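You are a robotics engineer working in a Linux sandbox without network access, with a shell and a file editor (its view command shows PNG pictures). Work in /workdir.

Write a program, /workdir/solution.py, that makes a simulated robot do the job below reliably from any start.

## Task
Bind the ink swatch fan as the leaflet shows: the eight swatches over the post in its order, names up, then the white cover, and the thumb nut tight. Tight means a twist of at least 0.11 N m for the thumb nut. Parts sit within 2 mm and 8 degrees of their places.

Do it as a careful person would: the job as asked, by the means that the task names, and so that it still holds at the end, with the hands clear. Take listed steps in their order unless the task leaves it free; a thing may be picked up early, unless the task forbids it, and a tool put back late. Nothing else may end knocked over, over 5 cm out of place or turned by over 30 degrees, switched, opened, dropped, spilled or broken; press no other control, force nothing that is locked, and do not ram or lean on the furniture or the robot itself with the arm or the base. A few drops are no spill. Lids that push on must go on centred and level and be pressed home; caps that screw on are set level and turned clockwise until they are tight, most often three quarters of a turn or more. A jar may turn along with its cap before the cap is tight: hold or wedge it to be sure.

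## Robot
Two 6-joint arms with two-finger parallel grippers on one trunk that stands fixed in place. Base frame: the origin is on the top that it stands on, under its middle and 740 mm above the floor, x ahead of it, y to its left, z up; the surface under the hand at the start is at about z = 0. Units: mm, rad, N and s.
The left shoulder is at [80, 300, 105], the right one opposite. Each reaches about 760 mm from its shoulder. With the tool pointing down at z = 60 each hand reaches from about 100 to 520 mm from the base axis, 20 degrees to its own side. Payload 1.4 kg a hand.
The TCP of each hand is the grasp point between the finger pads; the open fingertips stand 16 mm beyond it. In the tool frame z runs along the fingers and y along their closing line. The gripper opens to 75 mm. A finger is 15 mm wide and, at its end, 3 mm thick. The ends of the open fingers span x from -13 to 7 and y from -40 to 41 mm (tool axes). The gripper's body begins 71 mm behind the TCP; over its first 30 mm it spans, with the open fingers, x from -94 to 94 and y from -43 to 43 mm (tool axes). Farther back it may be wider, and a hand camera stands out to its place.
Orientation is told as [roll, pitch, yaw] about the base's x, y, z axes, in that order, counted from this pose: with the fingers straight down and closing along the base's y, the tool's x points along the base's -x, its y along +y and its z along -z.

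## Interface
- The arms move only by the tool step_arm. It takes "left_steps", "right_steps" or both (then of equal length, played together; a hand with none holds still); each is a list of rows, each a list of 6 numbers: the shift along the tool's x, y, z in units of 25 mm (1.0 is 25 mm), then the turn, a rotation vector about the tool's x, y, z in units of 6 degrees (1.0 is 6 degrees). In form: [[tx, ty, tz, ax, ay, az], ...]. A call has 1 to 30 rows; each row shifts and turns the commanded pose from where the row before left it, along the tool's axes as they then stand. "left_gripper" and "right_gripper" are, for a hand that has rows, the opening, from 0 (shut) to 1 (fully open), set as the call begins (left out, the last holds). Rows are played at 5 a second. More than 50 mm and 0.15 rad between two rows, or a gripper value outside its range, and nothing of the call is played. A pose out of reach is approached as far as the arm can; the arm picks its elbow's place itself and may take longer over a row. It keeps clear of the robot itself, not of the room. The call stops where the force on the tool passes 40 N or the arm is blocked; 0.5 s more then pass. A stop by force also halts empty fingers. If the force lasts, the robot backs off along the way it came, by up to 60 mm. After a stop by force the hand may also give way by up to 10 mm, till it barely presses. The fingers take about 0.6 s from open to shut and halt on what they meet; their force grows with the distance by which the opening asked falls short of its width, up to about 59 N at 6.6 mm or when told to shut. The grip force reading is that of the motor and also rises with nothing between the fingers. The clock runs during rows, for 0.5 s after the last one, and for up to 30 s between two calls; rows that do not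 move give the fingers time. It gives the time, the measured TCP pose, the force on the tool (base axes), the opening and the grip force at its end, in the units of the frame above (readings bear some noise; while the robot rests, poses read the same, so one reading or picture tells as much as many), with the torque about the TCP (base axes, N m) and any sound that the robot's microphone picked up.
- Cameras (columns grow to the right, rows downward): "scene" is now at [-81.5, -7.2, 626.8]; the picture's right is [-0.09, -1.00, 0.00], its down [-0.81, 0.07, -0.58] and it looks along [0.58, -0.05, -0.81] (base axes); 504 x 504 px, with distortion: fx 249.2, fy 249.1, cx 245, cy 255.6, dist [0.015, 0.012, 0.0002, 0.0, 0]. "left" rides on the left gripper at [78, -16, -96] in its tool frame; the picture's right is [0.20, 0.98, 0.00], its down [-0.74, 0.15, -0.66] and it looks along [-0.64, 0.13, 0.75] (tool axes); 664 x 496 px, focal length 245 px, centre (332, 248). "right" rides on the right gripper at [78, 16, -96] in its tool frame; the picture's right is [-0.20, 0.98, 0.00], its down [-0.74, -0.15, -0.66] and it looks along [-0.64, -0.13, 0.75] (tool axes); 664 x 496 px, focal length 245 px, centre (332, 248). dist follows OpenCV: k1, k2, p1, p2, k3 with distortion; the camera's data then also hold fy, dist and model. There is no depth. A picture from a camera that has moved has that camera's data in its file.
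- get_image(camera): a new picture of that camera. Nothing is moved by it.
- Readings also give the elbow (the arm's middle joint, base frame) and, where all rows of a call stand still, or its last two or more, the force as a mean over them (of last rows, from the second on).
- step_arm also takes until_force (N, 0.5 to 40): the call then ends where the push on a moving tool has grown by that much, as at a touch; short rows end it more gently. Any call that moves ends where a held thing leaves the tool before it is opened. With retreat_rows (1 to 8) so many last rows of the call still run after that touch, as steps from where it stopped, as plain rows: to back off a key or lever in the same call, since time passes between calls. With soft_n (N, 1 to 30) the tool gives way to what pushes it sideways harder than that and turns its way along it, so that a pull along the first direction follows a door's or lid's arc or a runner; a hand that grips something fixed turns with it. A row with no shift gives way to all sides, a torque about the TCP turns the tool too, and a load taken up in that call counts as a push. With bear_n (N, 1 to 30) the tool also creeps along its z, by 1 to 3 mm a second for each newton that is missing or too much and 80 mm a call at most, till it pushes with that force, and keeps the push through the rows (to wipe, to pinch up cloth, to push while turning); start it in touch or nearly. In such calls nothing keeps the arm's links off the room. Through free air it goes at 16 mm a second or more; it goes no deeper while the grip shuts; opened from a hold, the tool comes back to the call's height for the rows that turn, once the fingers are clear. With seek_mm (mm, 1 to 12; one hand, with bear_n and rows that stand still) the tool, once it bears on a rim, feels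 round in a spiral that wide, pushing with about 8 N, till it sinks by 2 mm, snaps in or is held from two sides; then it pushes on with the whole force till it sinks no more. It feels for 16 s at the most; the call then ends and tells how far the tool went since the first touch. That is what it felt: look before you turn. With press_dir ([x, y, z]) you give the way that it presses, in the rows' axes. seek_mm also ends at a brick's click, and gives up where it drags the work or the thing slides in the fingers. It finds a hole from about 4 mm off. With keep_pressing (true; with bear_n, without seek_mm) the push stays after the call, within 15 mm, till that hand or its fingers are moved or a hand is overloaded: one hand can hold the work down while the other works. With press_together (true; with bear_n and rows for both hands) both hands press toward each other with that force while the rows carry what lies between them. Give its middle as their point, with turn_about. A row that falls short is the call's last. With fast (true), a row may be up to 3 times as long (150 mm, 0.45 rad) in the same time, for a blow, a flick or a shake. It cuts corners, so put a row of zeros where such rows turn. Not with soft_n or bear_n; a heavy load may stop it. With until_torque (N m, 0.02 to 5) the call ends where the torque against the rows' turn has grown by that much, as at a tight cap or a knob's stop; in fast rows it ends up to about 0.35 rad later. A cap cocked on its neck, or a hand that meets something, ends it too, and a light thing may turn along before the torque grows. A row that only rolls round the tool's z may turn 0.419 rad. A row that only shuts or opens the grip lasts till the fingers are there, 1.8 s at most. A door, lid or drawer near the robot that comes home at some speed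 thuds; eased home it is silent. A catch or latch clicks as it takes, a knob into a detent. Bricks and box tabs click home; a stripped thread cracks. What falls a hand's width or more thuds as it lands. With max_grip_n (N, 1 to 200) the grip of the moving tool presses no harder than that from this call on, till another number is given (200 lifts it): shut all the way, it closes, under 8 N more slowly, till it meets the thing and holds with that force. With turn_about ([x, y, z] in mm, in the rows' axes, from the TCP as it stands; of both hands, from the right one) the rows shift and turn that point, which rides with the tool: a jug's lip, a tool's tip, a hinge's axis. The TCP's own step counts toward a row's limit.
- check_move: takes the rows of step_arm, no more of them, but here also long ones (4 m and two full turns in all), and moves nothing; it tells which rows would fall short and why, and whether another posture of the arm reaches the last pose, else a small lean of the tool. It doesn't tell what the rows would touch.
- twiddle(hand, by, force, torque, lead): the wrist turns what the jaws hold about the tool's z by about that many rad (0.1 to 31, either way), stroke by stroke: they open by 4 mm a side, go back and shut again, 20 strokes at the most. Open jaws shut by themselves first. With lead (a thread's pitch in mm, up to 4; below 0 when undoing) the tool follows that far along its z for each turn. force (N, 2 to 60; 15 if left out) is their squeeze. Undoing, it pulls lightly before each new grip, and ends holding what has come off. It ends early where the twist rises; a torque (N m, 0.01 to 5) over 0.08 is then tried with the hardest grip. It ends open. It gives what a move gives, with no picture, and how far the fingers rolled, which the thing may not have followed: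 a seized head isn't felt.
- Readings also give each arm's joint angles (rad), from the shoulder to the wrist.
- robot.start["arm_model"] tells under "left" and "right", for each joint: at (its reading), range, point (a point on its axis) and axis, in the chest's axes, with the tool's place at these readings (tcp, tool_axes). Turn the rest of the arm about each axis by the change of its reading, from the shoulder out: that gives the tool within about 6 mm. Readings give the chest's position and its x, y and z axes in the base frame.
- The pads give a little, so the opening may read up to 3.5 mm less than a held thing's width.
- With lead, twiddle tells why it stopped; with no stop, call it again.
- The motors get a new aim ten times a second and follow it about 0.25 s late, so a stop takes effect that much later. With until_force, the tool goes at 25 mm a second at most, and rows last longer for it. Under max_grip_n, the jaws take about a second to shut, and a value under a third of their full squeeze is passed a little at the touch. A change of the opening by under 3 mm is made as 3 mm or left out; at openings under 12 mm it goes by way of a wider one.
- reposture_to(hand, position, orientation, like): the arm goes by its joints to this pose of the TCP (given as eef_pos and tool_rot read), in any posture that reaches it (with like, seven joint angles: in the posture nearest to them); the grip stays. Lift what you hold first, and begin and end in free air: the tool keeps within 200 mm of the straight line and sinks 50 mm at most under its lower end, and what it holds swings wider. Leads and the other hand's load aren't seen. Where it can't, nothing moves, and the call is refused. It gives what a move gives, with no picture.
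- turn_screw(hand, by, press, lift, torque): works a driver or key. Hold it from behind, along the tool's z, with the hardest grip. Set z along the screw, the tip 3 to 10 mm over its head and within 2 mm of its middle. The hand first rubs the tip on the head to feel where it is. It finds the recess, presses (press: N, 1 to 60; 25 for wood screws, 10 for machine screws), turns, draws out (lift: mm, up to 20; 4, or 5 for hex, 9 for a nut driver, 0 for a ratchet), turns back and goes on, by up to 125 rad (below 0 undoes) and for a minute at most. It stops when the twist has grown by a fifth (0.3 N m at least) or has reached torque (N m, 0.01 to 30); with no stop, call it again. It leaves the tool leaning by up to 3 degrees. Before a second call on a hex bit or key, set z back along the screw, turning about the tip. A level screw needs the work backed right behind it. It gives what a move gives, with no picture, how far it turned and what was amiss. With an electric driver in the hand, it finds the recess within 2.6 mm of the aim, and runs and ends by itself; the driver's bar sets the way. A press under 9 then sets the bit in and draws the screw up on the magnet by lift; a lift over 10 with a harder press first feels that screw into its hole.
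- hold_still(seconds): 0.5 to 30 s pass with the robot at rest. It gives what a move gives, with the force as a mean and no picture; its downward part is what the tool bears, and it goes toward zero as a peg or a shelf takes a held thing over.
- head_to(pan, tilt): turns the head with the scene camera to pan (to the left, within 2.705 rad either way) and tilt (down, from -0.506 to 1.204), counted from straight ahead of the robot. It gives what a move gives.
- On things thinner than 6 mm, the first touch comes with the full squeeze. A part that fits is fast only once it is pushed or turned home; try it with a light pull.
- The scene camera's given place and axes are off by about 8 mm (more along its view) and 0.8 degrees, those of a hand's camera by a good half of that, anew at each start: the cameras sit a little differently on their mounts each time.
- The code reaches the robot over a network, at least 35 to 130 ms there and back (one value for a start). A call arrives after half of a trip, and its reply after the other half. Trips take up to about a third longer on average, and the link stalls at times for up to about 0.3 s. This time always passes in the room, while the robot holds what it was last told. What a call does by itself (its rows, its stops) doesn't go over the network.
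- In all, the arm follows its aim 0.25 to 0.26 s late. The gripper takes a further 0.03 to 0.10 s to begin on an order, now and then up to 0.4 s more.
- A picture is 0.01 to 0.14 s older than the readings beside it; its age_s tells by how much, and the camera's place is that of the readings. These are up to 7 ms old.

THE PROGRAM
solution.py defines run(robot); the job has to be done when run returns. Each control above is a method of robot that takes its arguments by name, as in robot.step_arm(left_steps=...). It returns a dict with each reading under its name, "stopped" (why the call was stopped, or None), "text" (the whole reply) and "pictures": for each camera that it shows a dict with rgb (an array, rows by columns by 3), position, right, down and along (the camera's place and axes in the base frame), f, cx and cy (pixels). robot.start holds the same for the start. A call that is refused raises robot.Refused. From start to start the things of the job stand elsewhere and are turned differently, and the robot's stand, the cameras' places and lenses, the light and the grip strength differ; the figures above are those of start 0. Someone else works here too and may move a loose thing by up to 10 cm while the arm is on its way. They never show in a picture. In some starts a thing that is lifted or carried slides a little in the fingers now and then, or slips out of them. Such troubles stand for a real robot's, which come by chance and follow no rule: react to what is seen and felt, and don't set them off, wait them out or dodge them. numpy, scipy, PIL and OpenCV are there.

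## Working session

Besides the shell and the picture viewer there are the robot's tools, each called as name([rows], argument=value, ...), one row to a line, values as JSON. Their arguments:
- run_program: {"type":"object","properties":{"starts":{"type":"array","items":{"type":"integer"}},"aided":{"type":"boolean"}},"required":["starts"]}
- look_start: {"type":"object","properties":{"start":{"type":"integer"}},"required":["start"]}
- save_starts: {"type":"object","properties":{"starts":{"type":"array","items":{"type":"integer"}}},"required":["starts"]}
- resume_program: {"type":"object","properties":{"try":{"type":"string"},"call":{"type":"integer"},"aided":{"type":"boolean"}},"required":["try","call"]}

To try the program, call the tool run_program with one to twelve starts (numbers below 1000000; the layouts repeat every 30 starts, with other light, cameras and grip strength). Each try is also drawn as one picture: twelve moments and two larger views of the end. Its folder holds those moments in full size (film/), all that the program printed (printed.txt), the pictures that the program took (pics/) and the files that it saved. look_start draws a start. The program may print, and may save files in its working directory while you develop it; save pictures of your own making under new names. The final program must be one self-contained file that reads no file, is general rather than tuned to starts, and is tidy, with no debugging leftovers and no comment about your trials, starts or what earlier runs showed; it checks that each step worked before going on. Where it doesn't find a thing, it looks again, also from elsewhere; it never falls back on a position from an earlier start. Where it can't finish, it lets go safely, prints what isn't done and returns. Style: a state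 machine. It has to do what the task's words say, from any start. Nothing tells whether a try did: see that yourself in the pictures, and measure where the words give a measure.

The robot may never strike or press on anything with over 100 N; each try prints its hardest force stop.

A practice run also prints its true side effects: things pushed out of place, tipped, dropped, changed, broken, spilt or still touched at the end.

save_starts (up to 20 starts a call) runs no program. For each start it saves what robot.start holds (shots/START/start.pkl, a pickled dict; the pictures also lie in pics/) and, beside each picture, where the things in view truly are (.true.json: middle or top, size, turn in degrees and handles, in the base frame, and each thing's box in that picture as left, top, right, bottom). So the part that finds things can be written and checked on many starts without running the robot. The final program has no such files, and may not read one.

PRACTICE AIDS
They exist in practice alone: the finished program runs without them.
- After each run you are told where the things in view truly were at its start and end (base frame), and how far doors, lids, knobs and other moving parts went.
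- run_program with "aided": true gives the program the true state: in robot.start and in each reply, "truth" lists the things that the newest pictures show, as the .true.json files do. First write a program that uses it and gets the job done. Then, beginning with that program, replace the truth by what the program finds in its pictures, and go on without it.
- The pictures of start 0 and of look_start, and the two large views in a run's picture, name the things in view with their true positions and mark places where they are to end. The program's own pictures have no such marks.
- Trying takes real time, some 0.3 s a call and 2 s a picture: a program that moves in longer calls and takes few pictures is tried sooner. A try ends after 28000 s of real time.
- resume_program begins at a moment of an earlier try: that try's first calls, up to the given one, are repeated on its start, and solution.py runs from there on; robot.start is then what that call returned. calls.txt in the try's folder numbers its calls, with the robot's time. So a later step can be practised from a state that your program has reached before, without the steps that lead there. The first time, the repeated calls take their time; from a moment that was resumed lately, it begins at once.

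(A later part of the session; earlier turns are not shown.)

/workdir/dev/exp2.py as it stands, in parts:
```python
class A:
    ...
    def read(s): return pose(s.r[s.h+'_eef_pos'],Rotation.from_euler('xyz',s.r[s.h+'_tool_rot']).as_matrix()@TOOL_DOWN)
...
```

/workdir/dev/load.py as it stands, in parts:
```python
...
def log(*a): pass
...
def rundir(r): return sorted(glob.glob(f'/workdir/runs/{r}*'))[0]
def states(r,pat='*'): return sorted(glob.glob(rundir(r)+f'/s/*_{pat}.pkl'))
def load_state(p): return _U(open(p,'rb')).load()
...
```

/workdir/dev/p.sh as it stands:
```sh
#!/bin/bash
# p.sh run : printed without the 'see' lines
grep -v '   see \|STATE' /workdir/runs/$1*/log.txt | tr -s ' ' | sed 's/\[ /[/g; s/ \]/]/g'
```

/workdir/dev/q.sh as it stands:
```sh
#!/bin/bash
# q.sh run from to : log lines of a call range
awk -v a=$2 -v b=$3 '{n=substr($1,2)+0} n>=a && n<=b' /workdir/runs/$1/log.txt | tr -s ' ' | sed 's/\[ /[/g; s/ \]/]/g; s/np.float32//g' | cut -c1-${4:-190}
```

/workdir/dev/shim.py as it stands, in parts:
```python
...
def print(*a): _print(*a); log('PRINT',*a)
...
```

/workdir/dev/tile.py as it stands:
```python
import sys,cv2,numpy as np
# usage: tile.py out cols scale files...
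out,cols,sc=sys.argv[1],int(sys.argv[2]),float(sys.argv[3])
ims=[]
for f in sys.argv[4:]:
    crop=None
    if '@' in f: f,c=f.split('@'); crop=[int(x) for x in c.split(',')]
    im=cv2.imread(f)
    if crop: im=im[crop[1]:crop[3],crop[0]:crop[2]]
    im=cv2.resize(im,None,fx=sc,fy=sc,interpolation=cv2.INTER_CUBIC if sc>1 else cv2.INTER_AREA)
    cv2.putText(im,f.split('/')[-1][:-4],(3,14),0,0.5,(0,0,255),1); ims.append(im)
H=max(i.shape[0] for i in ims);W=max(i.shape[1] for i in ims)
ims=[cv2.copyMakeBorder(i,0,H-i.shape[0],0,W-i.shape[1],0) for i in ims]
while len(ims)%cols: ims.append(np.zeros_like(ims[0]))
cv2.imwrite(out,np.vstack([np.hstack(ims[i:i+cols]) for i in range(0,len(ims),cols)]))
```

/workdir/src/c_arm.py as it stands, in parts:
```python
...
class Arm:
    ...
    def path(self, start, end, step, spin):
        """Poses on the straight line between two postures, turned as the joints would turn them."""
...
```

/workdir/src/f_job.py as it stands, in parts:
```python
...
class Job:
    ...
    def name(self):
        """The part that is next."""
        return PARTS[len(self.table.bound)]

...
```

```bash
cd /workdir; dev/q.sh 017_start9 84 125 170 | grep -v 'refit nut\|find'; dev/q.sh 017_start9 320 330 170;  dev/q.sh 017_start9 428 440 170; dev/q.sh 017_start8 405 414 170; python3 dev/tile.py view/t.png 2 0.6 runs/017_start9/o/{096,099,326}.jpg runs/017_start4/o/107.jpg
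```

```text
[86 158s] see l [1.9 0.8 -0.4 0. 0.1 0.1] n1 [416 475] boa36/36 blo58/91 ora93/110 blu32/32 bro96/96 yel101/110 
[88 161s] see l [0. 0.2 -0.6 -0.1 0.1 -0.] n1 [336 403] boa19/19 blo57/91 ora88/110 bro70/73 yel102/110 
[90 164s] grip 1 37.0 21.0 [-0.6 0.5 1.6 0.2 -0. 0.]
[92 166s] see l [-0.1 -1. -0.7 -0. 0.1 -0.] n1 [299 359] boa23/26 blo62/92 ora84/110 blu36/37 bro94/94 ((91, 110), np.float64(1.0)) 
[92 166s] in hand [-40.38 -0. 15.26]
[92 166s] STATE thread yellow
[93 170s] STOPPED step_arm stopped in row 9 (left hand): the held thing left the tool; the commanded pose is now the measured one
[93 170s] PRINT thread: stopped in row 9 (left hand): the held thing left the tool; the commanded pose is now the measured one
[93 170s] STATE recover yellow
[95 172s] STATE confirm yellow
[96 172s] see l [-1.3 -0.7 0.8 0.2 -0.3 -0.1] n1 [305 365] boa73/73 blo59/92 ora83/110 blu58/58 bro32/32 
[96 172s] accept {'yellow': (78, 110)} 0.14583333333333334 True [-0.29 0.54 -0.] [0. 0. -0.6]
[99 182s] see r [-0.8 0.3 1.1 -0.5 0.1 0.2] n2 [223 331] boa51/51 blo89/108 ora58/110 nut25/62 
[99 182s] accept {'yellow': (74, 110)} 0.15625 True [-0.2 -0.15 -0.] [-0. -0. -0.33]
[101 189s] see r [-0.8 -0.1 -0.9 -0.5 0. -0.1] n1 [598 655] boa71/74 blo91/118 ora84/110 blu95/95 pur73/73 bro57/58 gre17/17 cov110/110 
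[101 189s] accept {'yellow': (82, 110)} 0.16666666666666666 True [-0.68 0. -0.01] [0. 0. -0.08]
[101 189s] STATE search yellow
[103 194s] STATE locate yellow
[105 200s] refit yellow (96, 96) True [-1. -5.8 4.9 0. -1.5 -11.4]
[105 200s] see r [-0.9 0. -0.4 -0. -0.2 0.2] n1 [600 708] boa91/105 blo74/91 ora73/110 gre79/83 blu40/40 pur27/35 bro109/110 gre48/75 cov59/59 {'yellow': (True, -2.21)}
[105 200s] STATE plan yellow
[105 200s] plan yellow right 0 0 (array([237.01, -26.82, 12.]), -135)
[105 200s] STATE pick yellow
[107 204s] see r [0. -0.3 -0.3 0. -0.2 -0.1] n1 [293 320] boa58/58 blo53/60 ora51/70 bro22/22 yel109/110 
[109 207s] see r [0.3 -0.2 -0.2 0. 0.1 -0.] n1 [273 298] boa50/50 blo55/60 ora47/66 bro12/12 yel109/110 
[111 211s] grip 1 37.1 21.8 [0.5 -1.5 2. -0.7 -0.4 -0.]
[113 213s] see r [0.1 0.9 -0.2 0.1 -0.2 -0.] n1 [159 166] boa59/59 blo36/42 ora34/35 bro30/30 ((95, 110), np.float64(1.0)) 
[113 213s] in hand [-1.48 -0.06 14.46]
[113 213s] STATE lay_out yellow
[115 217s] see r [0.6 -0.4 -0.7 -0.2 0.1 -0.1] n1 [268 292] boa46/47 blo73/73 ora43/46 blu36/36 bro51/51 gre19/39 ((94, 110), np.float64(1.0)) 
[119 221s] refit yellow (110, 110) True [-0. -0.2 -0. -0. 0. 0.3]
[119 221s] see r [-1.1 1.5 -0.7 0. -0.2 0.2] n1 [563 606] boa70/75 blo88/90 ora68/77 gre50/53 blu82/82 bro108/110 nut59/62 gre38/57 
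[119 221s] laid True [-0. -0.2 0. 0. 0. 0.3]
[119 221s] STATE locate yellow
[119 221s] STATE plan yellow
[119 221s] plan yellow left 0 40.0 None
[119 221s] STATE pick yellow
[123 235s] refit blue (68, 69) True [-0.1 -0.7 0. 0. 0. 0.2]
[123 235s] see l [1.1 1.9 -0.9 0.4 0.2 0.2] n1 [374 418] boa27/27 blo62/67 ora42/44 blu41/72 bro33/36 nut59/62 yel110/110 
[125 237s] see l [0.3 0.4 -0.2 0.1 -0. 0.] n1 [357 363] boa20/20 blo48/51 ora39/40 blu59/61 bro23/23 nut58/58 yel110/110 
[321 596s] grip 1 37.3 22.1 [0.5 0. -0.8 0.4 -0.2 0.3]
[323 597s] see l [-0.2 -0.5 -0.5 -0. -0. -0.] n1 [196 205] boa67/67 blo50/50 bro79/88 cov0/0 ((74, 106), np.float64(0.51)) 
[323 597s] in hand [-39.28 -0.07 11.21]
[323 597s] STATE thread grey
[325 603s] see l [0.4 0.3 0.1 0.1 -0.1 -0.1] n1 [188 199] boa77/77 blo53/60 bro16/16 nut42/46 ((86, 105), np.float64(0.43)) 
[326 603s] see l [0. -0. 0. 0. 0. -0.] n1 [193 203] boa77/77 blo54/60 bro19/20 nut43/46 ((85, 105), np.float64(0.44)) 
[326 603s] PRINT thread: the grey part isn't as it was in the fingers
[326 603s] STATE recover grey
[328 604s] see l [-0.2 -0.6 -0. -0.1 -0. 0.] n1 [191 210] boa79/79 blo53/60 bro17/24 nut42/47 ((84, 105), np.float64(0.44)) 
[328 604s] STATE lay_out grey
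[428 795s] see l [-0.9 -1. -0.5 -0.1 0.1 0.] n1 [198 229] boa29/29 blo65/90 bro104/110 ((83, 110), np.float64(0.62)) 
[428 795s] in hand [-40.71 0.03 14.66]
[428 795s] STATE thread grey
[430 799s] see l [-0.3 0.5 0.8 0. -0.2 -0.1] n1 [182 196] boa76/76 blo49/60 bro15/16 nut42/44 ((89, 110), np.float64(0.5)) 
[431 799s] see l [0. 0. 0. 0. -0. 0.] n1 [175 196] boa76/76 blo45/60 bro14/16 nut40/44 ((88, 110), np.float64(0.5)) 
[431 799s] PRINT thread: the grey part isn't as it was in the fingers
[431 799s] STATE recover grey
[433 800s] see l [0.2 -0.7 0.1 -0. -0.1 -0.] n1 [183 199] boa79/79 blo51/60 bro15/16 nut38/44 ((85, 110), np.float64(0.51)) 
[433 800s] STATE thread grey
[435 803s] see l [0.2 0.6 -0.3 0. 0.1 0.] n1 [184 199] boa77/77 blo50/60 bro16/16 nut41/46 ((84, 110), np.float64(0.54)) 
[438 810s] see l [0.1 -0. 1.2 -0. 0. 0.] n1 [169 184] boa73/73 blo50/54 bro12/14 nut34/43 ((92, 110), np.float64(0.48)) 
[439 810s] see l [0.1 0. 0.1 -0. 0. 0.] n1 [169 184] boa73/73 blo48/54 bro13/14 nut35/43 ((93, 110), np.float64(0.52)) 
[439 810s] touch [-0.26 -1. 0.2] aim [0. 0. 0.] 0.6 [-1.0, -1.7, 4.4] [-40.35 0.11 14.9]
[405 736s] STATE regrip nut
[408 745s] see r [0.3 -0.3 -0.1 0. -0. -0.] n1 [210 229] boa55/55 blo38/39 cov62/73 nut55/62 
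[408 745s] nut True -0.5 [-0.16 -0.44 0.51]
[409 747s] STATE turn_nut nut
[412 753s] STOPPED step_arm stopped in row 6 (right hand): the held thing left the tool; the commanded pose is now the measured one
[412 753s] PRINT turn_nut: stopped in row 6 (right hand): the held thing left the tool; the commanded pose is now the measured one
[412 753s] STATE recover nut
[414 755s] STATE regrip nut
```

View /workdir/view/t.png

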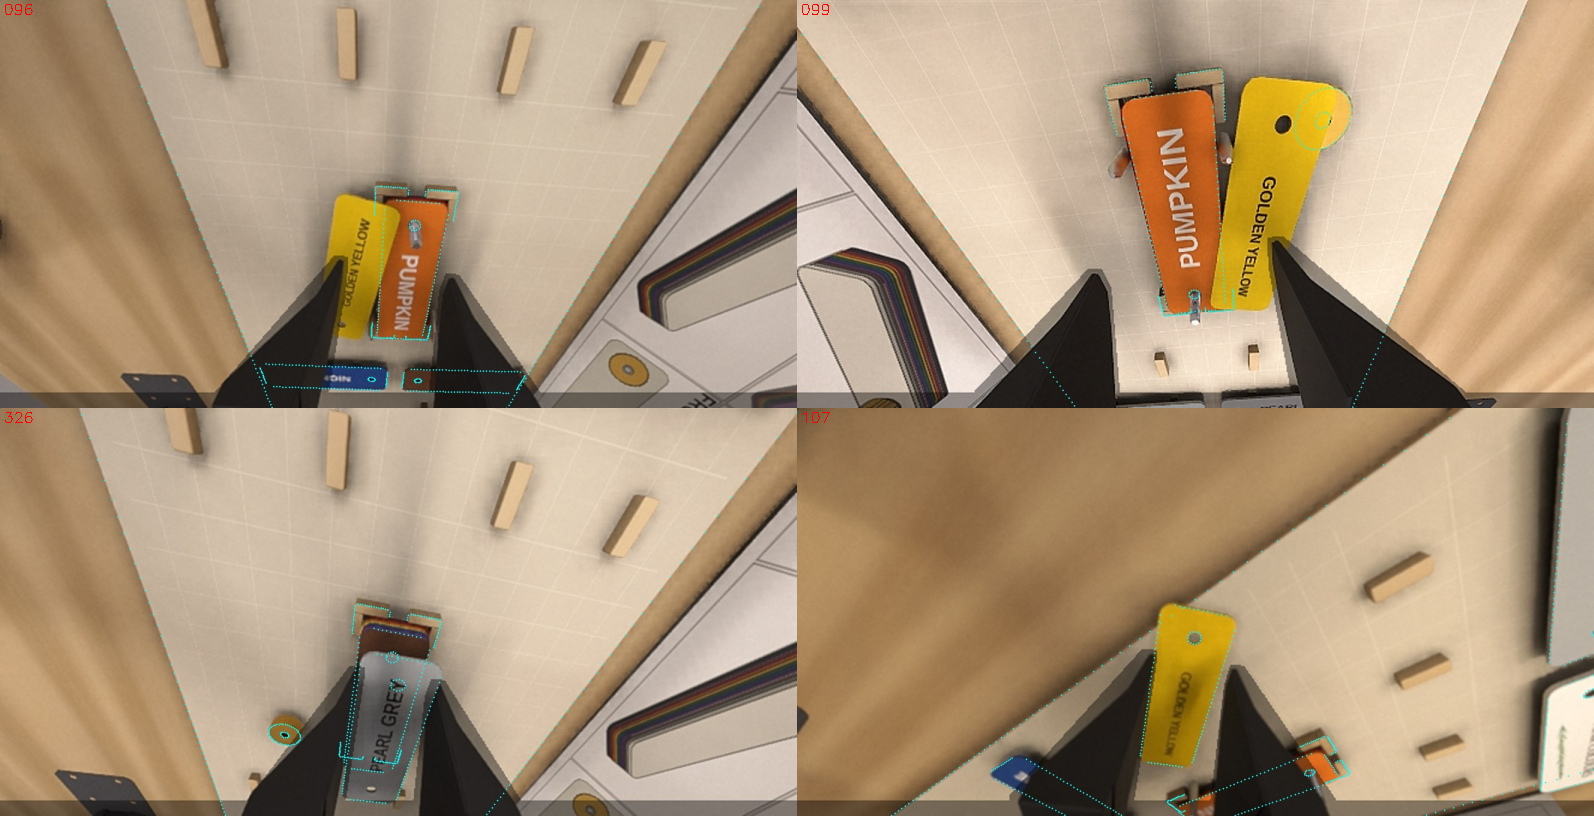

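```bash
cd /workdir; cat > dev/t_slip.py <<'E'
exec(open('/workdir/dev/load.py').read())
# pad contact: z in tool frame of the plate's top at tool x=0
for r in sys.argv[1:]:
    o=[]; last=None
    for p in sorted(states(r),key=os.path.getmtime):
        j=load_state(p); h=j.arm.held; st=os.path.basename(p)[4:-4]
        if h is None or st not in('thread','lay_out','lower','recover'): continue
        f=h.frame; ax=f[:3,0]; z=f[2,3]-f[0,3]*ax[2]/ax[0] if h.name!='nut' else f[2,3]
        if st in('thread','lay_out'): o.append(f"| {h.name[:3]}{'L' if st=='lay_out' else ''} {z:.1f}")
        elif st=='lower': o.append(f"> {z:.1f}")
        else: o.append(f"DROP {z:.1f} w{j.arm.opening:.0f}")
    print(r,*o[:60])
E
python3 dev/t_slip.py 015_start0 017_start0 017_start4 017_start9 017_start1 017_start5 017_start8 017_start15; cat > /tmp/t.py <<'E'
exec(open('/workdir/dev/load.py').read())
for r,ns in(('017_start4',range(104,109)),('017_start0',range(52,57)),('017_start9',range(162,165)),('017_start9',range(280,285))):
    s,calls,fix=pickle.load(open(rundir(r)+'/log.pkl','rb'))
    for n in ns:
        c=calls[n-1]
        if c[0]=='step_arm': print(r,n,len(c[1]['left_steps']),c[2]['time_s'],c[2]['left_eef_pos'],c[2]['left_width'],c[2]['left_grasp_force'],c[2]['left_ft_force'],[l for l in c[2]['text'].split('\n') if not l.startswith(('left','right','chest','head','time'))])
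E
python3 /tmp/t.py
```

```text
015_start0 | red 13.6 > 14.0 | oraL 7.9 | ora 17.7 > 17.8
017_start0 | red 13.5 > 13.4 | oraL 8.9 | ora 38.0 DROP 38.0 w0 | ora 17.5 > 17.6 | yelL 10.7 | yel 16.9 > 16.7 | gre 10.5 > 10.0 | bluL 9.7 | blu 17.6 > 17.7 | purL 9.2 | pur 17.3 > 17.3 | broL 9.6 | bro 17.8 > 17.6
017_start4 | red 12.8 > 13.2 | oraL 12.9 | ora 17.1 > 15.9 | yelL 11.4 | yel 15.9 DROP 15.9 w14 | yel 38.8 DROP 38.8 w0 | yel 15.6 > 14.3 | greL 10.7 | gre 17.1 > 17.1 | bluL 10.6 | blu 17.3 > 17.1 | purL 9.5 | pur 16.7 > 16.5 | bro 10.4 > 10.3 | greL 10.6 | gre 15.5 > 15.1 | cov 10.2 > 9.8 | nutL 6.6 | nut 6.2
017_start9 | red 11.5 > 11.1 | oraL 10.1 | ora 15.4 > 15.6 | yelL 9.6 | yel 15.4 DROP 15.4 w0 | yelL 14.5 | yel 16.1 > 15.4 | greL 11.0 DROP 15.4 w34 | gre 16.4 > 16.9 | bluL 8.2 | blu 16.2 > 16.3 | purL 12.2 | pur 16.0 > 15.9 | broL 7.4 | bro 34.7 DROP 34.7 w0 | bro 16.3 > 16.0 | gre 11.3 DROP 11.3 w37 | greL 11.3 | greL 15.1 | gre 14.8 | greL 16.2 | gre 14.8 DROP 14.8 w37 | gre 16.0 DROP 15.3 w37 | gre 15.4 DROP 15.4 w37 | gre 15.4 DROP 15.3 w37 | gre 15.3 DROP 15.3 w37 | gre 15.4 DROP 15.3 w37 | gre 15.7 DROP 15.3 w37 | gre 15.3
017_start1 | red 11.5 > 11.3 | oraL 12.1 | ora 15.9 > 16.0 | yelL 10.3 | yel 16.1 > 15.4 | greL 10.5 | gre 16.9 > 16.8 | bluL 9.6 | blu 16.2 > 16.5 | purL 10.9 | pur 16.9 > 16.6 | broL 9.4 | bro 16.8 > 16.4 | greL 13.1 | gre 15.3 > 15.4 | cov 9.5 > 9.2 | nut 5.9
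017_start5 | redL 9.7 | red 15.6 > 15.6 | oraL 12.1 | ora 15.0 > 15.5 | yel 7.6 > 7.3 | greL 10.1 | gre 15.4 > 15.0 | bluL 11.7 | blu 15.1 > 15.4 | purL 11.6 | pur 15.2 > 14.6 | bro 10.1 > 9.9 | greL 11.3 | gre 14.5 > 14.7 | cov 9.3 > 9.3 | nutL 8.0 | nut 5.8
017_start8 | red 12.2 > 12.5 | oraL 9.1 | ora 15.3 > 15.5 | yelL 11.0 | yel 15.4 > 14.7 | greL 12.0 | gre 15.7 > 16.1 | bluL 12.4 | blu 16.1 > 16.6 | purL 11.2 | pur 16.1 > 16.1 | bro 9.2 > 9.1 | greL 11.6 | gre 15.3 > 15.1 | cov 10.4 > 10.4 | nut 8.1
017_start15 | red 11.2 > 11.3 | oraL 10.3 | ora 15.5 > 15.3 | yelL 10.7 | yel 15.6 > 15.1 | greL 11.7 | gre 16.0 > 16.0 | bluL 10.8 | blu 15.4 > 15.7 | purL 10.7 | pur 15.7 > 15.4 | bro 12.0 > 11.8 | greL 11.9 | gre 14.8 > 15.0 | cov 9.9 > 9.8
017_start4 104 3 190.5 [203.8, 53.7, 27.1] 51.8 0.0 [-1.2, 1.4, 5.4] []
017_start4 105 5 192.9 [202.9, 52.6, 26.9] 37.4 22.8 [1.1, -1.2, 5.1] []
017_start4 106 4 194.2 [202.9, 54.1, 49.1] 38.1 0.1 [-0.2, 0.4, -1.2] []
017_start4 108 20 196.3 [203.0, 53.2, 55.7] 0.0 31.1 [-0.2, 0.7, 0.7] ['stopped in row 1 (left hand): the held thing left the tool; the commanded pose is now the measured one']
017_start0 52 4 106.0 [247.6, -38.6, 26.4] 52.1 0.1 [2.4, -1.8, 6.6] []
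017_start0 53 5 108.4 [247.2, -39.3, 26.6] 37.4 21.7 [0.5, 0.8, 5.3] []
017_start0 54 4 109.8 [247.8, -37.8, 47.2] 38.1 0.1 [-0.6, 0.4, -2.0] []
017_start0 56 13 111.9 [247.5, -37.7, 55.8] 0.0 44.9 [-0.3, 0.9, -0.1] ['stopped in row 1 (left hand): the held thing left the tool; the commanded pose is now the measured one']
017_start9 162 4 299.3 [256.5, -22.3, 30.3] 52.3 0.1 [0.6, 0.0, 5.1] []
017_start9 163 5 301.7 [256.0, -20.5, 30.2] 37.3 22.0 [0.1, 0.1, 3.8] []
017_start9 164 4 303.1 [255.9, -18.2, 50.8] 33.5 0.0 [0.1, -0.5, -1.7] []
017_start9 280 3 517.7 [195.1, -60.7, 33.1] 52.3 0.0 [1.7, -1.7, 5.0] []
017_start9 281 5 520.1 [194.7, -60.2, 32.9] 37.4 21.3 [0.3, 0.7, 2.6] []
017_start9 282 4 521.6 [194.7, -57.7, 53.6] 38.0 0.0 [0.8, -0.5, -2.0] []
017_start9 284 30 523.8 [194.2, -58.3, 62.5] 0.0 44.9 [0.7, -0.7, 0.0] ['stopped in row 1 (left hand): the held thing left the tool; the commanded pose is now the measured one']
```

```bash
cd /workdir; dev/p.sh 017_start15 | grep  'nut' | cut -c1-130 | (head -12; echo ...; tail -8); ls runs/017_start15/o | tail -3; python3 dev/tile.py view/t.png 2 0.6 runs/017_start15/o/008.jpg $(ls runs/017_start15/o/*.jpg | tail -1)
```

```text
[4 7s] find nut 0.55 [478.57 -182.01]
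[4 7s] survey {'board': (261, 267), 'back': (90, 96), 'red': (96, 96), 'orange': (96, 96), 'yellow': (96, 96), 'green': (85, 96), 
[6 14s] find nut 0.04 [459.52 -352.33]
[8 18s] refit nut (29, 62) False [-1.8 1.5 0.6 -12. 15.9 0.2]
[8 18s] find nut 0.68 [473.52 -178.33]
[10 23s] find nut 0.06 [507.52 63.67]
[13 31s] find nut 0.1 [439.52 -108.33]
[70 134s] refit nut (16, 24) False [-14.7 5. 9.2 0. 0. 0.8]
[207 370s] refit nut (39, 62) True [-4.5 3.4 -1.6 -18.8 -11.4 0.6]
[209 372s] refit nut (34, 57) False [-1. 0.1 -0.1 -1.3 -0.4 -0.]
[213 378s] refit nut (40, 62) True [-1.2 0.2 1. 1.5 0.2 -0.]
[280 491s] plan nut right -15 0 (array([253.52, 59.23, 23.]), 90)
...
406.jpg
408.jpg
410.jpg
```

View /workdir/view/t.png

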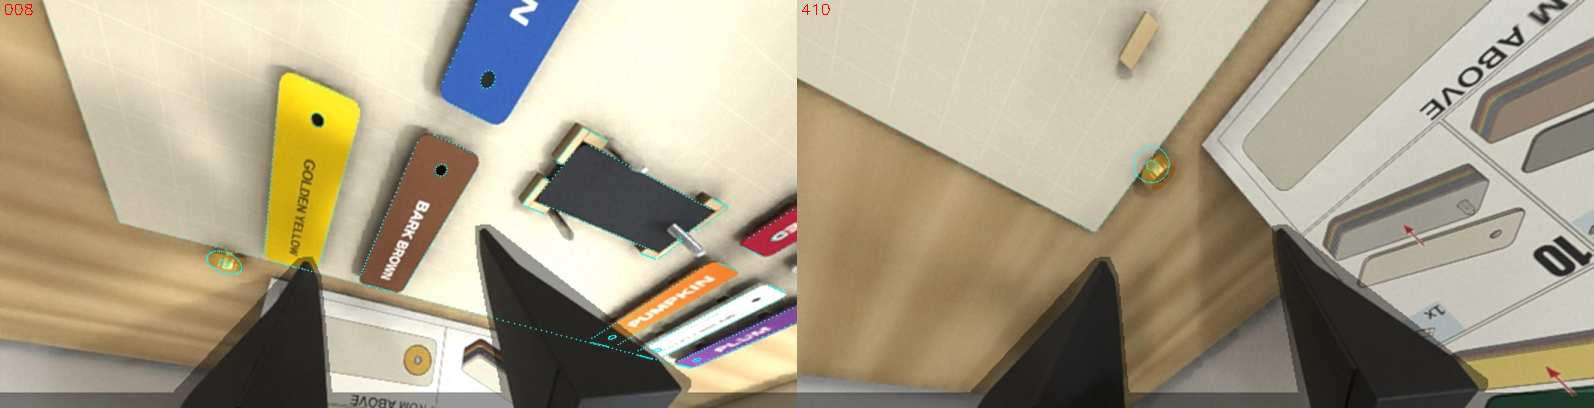

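```bash
cd /workdir && ls && wc -l src/*.py dev/shim.py && cat src/a_geometry.py
```

```text
__pycache__
dev
pics
runs
shots
solution.py
src
start0
view
  245 src/a_geometry.py
  358 src/b_vision.py
  272 src/c_arm.py
  288 src/d_table.py
  167 src/e_plan.py
  365 src/f_job.py
   68 dev/shim.py
 1763 total
"""Bind the ink swatch fan: eight swatches over the post, the white cover, the thumb nut.

The scene camera maps the board. The hand cameras fit the outlines of the known parts, which
gives the places of the parts and teaches each arm how far its motor readings are off. The left
hand threads every part; a part that it cannot take the right way round is first laid out anew.
Units are mm, rad and N.
"""
import copy
import itertools

import cv2
import numpy as np
from scipy.spatial.transform import Rotation

# The leaflet's order, from the back cover up.
ORDER = ("red", "orange", "yellow", "green", "blue", "purple", "brown", "grey", "cover")

# A plate's frame has its origin in the middle of its top face and its x towards the hole.
PLATE_LENGTH, PLATE_WIDTH, CORNER_RADIUS = 120.0, 38.0, 6.0
HOLE_AT, HOLE_RADIUS = 45.0, 3.4
BOARD_LENGTH, BOARD_WIDTH, BOARD_TOP = 620.0, 280.0, 10.0
REST_TOP = 19.2          # of the bars on which the swatches wait
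BLOCK_TOP = 19.2         # of the jig's corner blocks
BACK_TOP = 19.5          # of the back cover in its jig
POST_TOP, PIN_TOP = 48.0, 45.0
PIN_AT = (-35.0, 22.5)
NUT_RADIUS, NUT_HEIGHT, NUT_HEAD, NUT_BORE = 11.4, 13.0, 10.0, 3.0
LEAFLET_GAP, LEAFLET_LEAN, LEAFLET_HEIGHT = 12.0, np.radians(26), 270.0

# Colours against the board's: log brightness, log red/green, log green/blue.
COLOURS = {
    "red": (-0.94, 1.31, -0.46), "orange": (-0.56, 0.52, 0.76), "yellow": (-0.6, 0.13, 1.58),
    "green": (-0.72, -0.89, 0.20), "blue": (-0.84, -0.48, -0.66), "purple": (-0.5, 0.46, -0.8),
    "brown": (-0.89, 0.31, 0.18), "grey": (-0.04, -0.06, -0.10), "cover": (0.22, -0.05, -0.09),
    "back": (-1.28, -0.03, -0.12), "nut": (-0.7, 0.18, 0.61), "blocks": (-0.12, 0.10, 0.22),
    "board": (0.0, 0.0, 0.0),
}
PALE = ("grey", "cover")

# The gripper in the tool frame.
FULL_OPENING = 75.0
TIP = np.array([0.0, 0.0, 16.0])        # between the fingers' ends
FINGER_RIM = np.array([(6.4, 43.4, 0), (6.9, 40.1, 16), (7, 37.5, 16), (-4.2, 37.5, 16),
                       (-13.5, 37.5, 6)])   # an open finger's outline, as its camera sees it
LEFT_CAMERA_AT = np.array([78.4, -16.3, -96.6])     # the right one is its mirror image
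LEFT_CAMERA_AXES = np.array([(0.2029, 0.9792, 0), (-0.7383, 0.1531, -0.6569), (-0.6432, 0.1332, 0.754)]).T
TOOL_DOWN = np.diag([-1.0, 1.0, -1.0])
UP = np.array([0.0, 0.0, 1.0])


# ---------------------------------------------------------------- poses

def turn(rotvec):
    return Rotation.from_rotvec(rotvec).as_matrix()


def pose(position=(0, 0, 0), rotation=None):
    result = np.eye(4)
    result[:3, 3] = position
    if rotation is not None:
        result[:3, :3] = rotation
    return result


def flat_pose(x, y, z, yaw):
    return pose((x, y, z), turn(yaw * UP))


def inverse(frame):
    return pose(-frame[:3, :3].T @ frame[:3, 3], frame[:3, :3].T)


def carry(frame, points):
    """Points given in a frame, in that frame's parent."""
    return np.asarray(points, float) @ frame[:3, :3].T + frame[:3, 3]


def nudge(frame, twist):
    """The frame shifted by twist[:3] and turned about its origin by twist[3:]."""
    return pose(frame[:3, 3] + twist[:3], turn(twist[3:]) @ frame[:3, :3])


def shifted(frame, shift):
    return pose(frame[:3, 3] + shift, frame[:3, :3])


def twist_between(start, end):
    spin = Rotation.from_matrix(end[:3, :3] @ start[:3, :3].T).as_rotvec()
    return np.r_[end[:3, 3] - start[:3, 3], spin]


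def yaw_of(frame):
    return np.arctan2(frame[1, 0], frame[0, 0])


def tilt_of(frame):
    return np.arccos(np.clip(frame[2, 2], -1, 1))


def wrap(angle):
    return (angle + np.pi) % (2 * np.pi) - np.pi


def square_up(matrix):
    u, _, vt = np.linalg.svd(matrix)
    return u @ vt


def spread(x, y, z, roll, pitch, yaw):
    """Covariance of a twist from standard deviations in mm and degrees."""
    return np.diag(np.r_[x, y, z, np.radians([roll, pitch, yaw])] ** 2)


def in_axes(frame, doubt):
    """A covariance given in a frame's axes, in the axes of that frame's parent."""
    spin = np.kron(np.eye(2), frame[:3, :3])
    return spin @ doubt @ spin.T


def grid(xs, ys, z):
    x, y = np.meshgrid(xs, ys, indexing="ij")
    return np.stack([x, y, np.full(x.shape, float(z))], -1)


# ---------------------------------------------------------------- shapes

def line_edge(start, end, normal, step):
    count = int(np.hypot(*np.subtract(end, start)) / step) + 1
    return np.linspace(start, end, count), np.tile(normal, (count, 1))


def box_edges(length, width, corner, step):
    a, b = length / 2, width / 2
    return [edge for s in (1, -1) for edge in (
        line_edge((corner - a, s * b), (a - corner, s * b), (0, s), step),
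        line_edge((s * a, corner - b), (s * a, b - corner), (s, 0), step * 0.7))]


def round_edge(centre_x, radius, outward, count):
    angles = np.arange(count) * 2 * np.pi / count
    normals = np.c_[np.cos(angles), np.sin(angles)]
    return normals * radius + (centre_x, 0), normals * outward


class Shape:
    """The edges of a thing's top face, with the side that drops below them."""

    def __init__(self, edges, side, size=None, bore=None):
        rim_count = sum(len(points) for points, _ in edges)
        edges = edges + ([bore] if bore else [])
        self.points, self.normals = (
            np.pad(np.vstack([edge[i] for edge in edges]).astype(float), ((0, 0), (0, 1)))
            for i in (0, 1))
        self.rim = np.arange(len(self.points)) < rim_count
        self.side = side
        self.size = size


def thickness(name):
    return 3.0 if name in ("cover", "back") else 2.0


def grip_width(name):
    return 2 * NUT_RADIUS if name == "nut" else PLATE_WIDTH


def plate_shape(name):
    bore = None if name == "back" else round_edge(HOLE_AT, HOLE_RADIUS, -1, 14)
    return Shape(box_edges(PLATE_LENGTH, PLATE_WIDTH, CORNER_RADIUS + 0.5, 3.0), thickness(name),
                 (PLATE_LENGTH, PLATE_WIDTH, thickness(name)), bore)


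def block_edges():
    """Outer edges of the jig's four L-shaped corner blocks."""
    return [edge for a in (1, -1) for b in (1, -1) for edge in (
        line_edge((a * 65.3, b * 6.5), (a * 65.3, b * 23), (a, 0), 1.2),
        line_edge((a * 47.5, b * 24.3), (a * 64, b * 24.3), (0, b), 1.2),
        line_edge((a * 61.5, b * 5.0), (a * 64.2, b * 5.0), (0, -b), 1.2))]


SHAPES = {name: plate_shape(name) for name in ORDER + ("back",)}
SHAPES["blocks"] = Shape(block_edges(), 0.0)
SHAPES["board"] = Shape(box_edges(BOARD_LENGTH, BOARD_WIDTH, 3.0, 7.0), BOARD_TOP)
SHAPES["nut"] = Shape([round_edge(0, NUT_RADIUS, 1, 48)], NUT_HEAD,
                      (2 * NUT_RADIUS, 2 * NUT_RADIUS, NUT_HEIGHT), round_edge(0, NUT_BORE, -1, 14))


class Thing:
    """A shape at a pose, with the covariance of that pose."""

    def __init__(self, name, frame, doubt, hole_known=False):
        self.name, self.frame, self.doubt, self.hole_known = name, frame, doubt, hole_known
        self.shape = SHAPES[name]

    @property
    def position(self):
        return self.frame[:3, 3]

    @property
    def known(self):
        """Whether a hand camera has seen it where it lies, and which end has the hole."""
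        return self.hole_known and self.doubt is not ROUGHLY

    def at(self, frame, doubt=None):
        """A copy at another pose."""
        return Thing(self.name, frame, self.doubt if doubt is None else doubt, self.hole_known)

    def corners(self):
        length, width, height = self.shape.size
        return carry(self.frame, [(x * length / 2, y * width / 2, z)
                                  for x in (-1, 1) for y in (-1, 1) for z in (0, -height)])

    def covers(self, points, margin):
        """Which points lie over or under the thing, or within the margin of it."""
        local = carry(inverse(self.frame), points)
        half = np.array(self.shape.size[:2]) / 2 + margin
        return (np.abs(local[..., :2]) < half).all(-1)

    def hides(self, eye, points, margin):
        """Which points the thing hides from the eye."""
        length, width, height = self.shape.size
        low = np.array([-length / 2 - margin, -width / 2 - margin, -height])
        high = np.array([length / 2 + margin, width / 2 + margin, 0.0])
        local = inverse(self.frame)
        origin = carry(local, eye)
        rays = carry(local, points) - origin + 1e-9
        a, b = (low - origin) / rays, (high - origin) / rays
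        enter, leave = np.minimum(a, b).max(-1), np.maximum(a, b).min(-1)
        return (enter < leave) & (enter < 1 - 1e-3) & (leave > 0)


def lying(shift, yaw):
    """Doubt about a thing that lies flat at a known height."""
    return spread(shift, shift, 0.05, 0.03, 0.03, yaw)


def floating(shift, angle):
    return spread(shift, shift, shift, angle, angle, angle)


FIXED = lying(0.02, 0.01)
CLOSELY = spread(0.8, 0.8, 0.2, 0.1, 0.1, 0.6)      # a part seen to lie level
ABOUT = spread(2, 2, 1, 0.5, 0.5, 1.5)
ROUGHLY = spread(6, 6, 6, 2, 2, 4)                  # a part that no hand camera has seen where it lies
HALF_TURN = flat_pose(0, 0, 0, np.pi)
```

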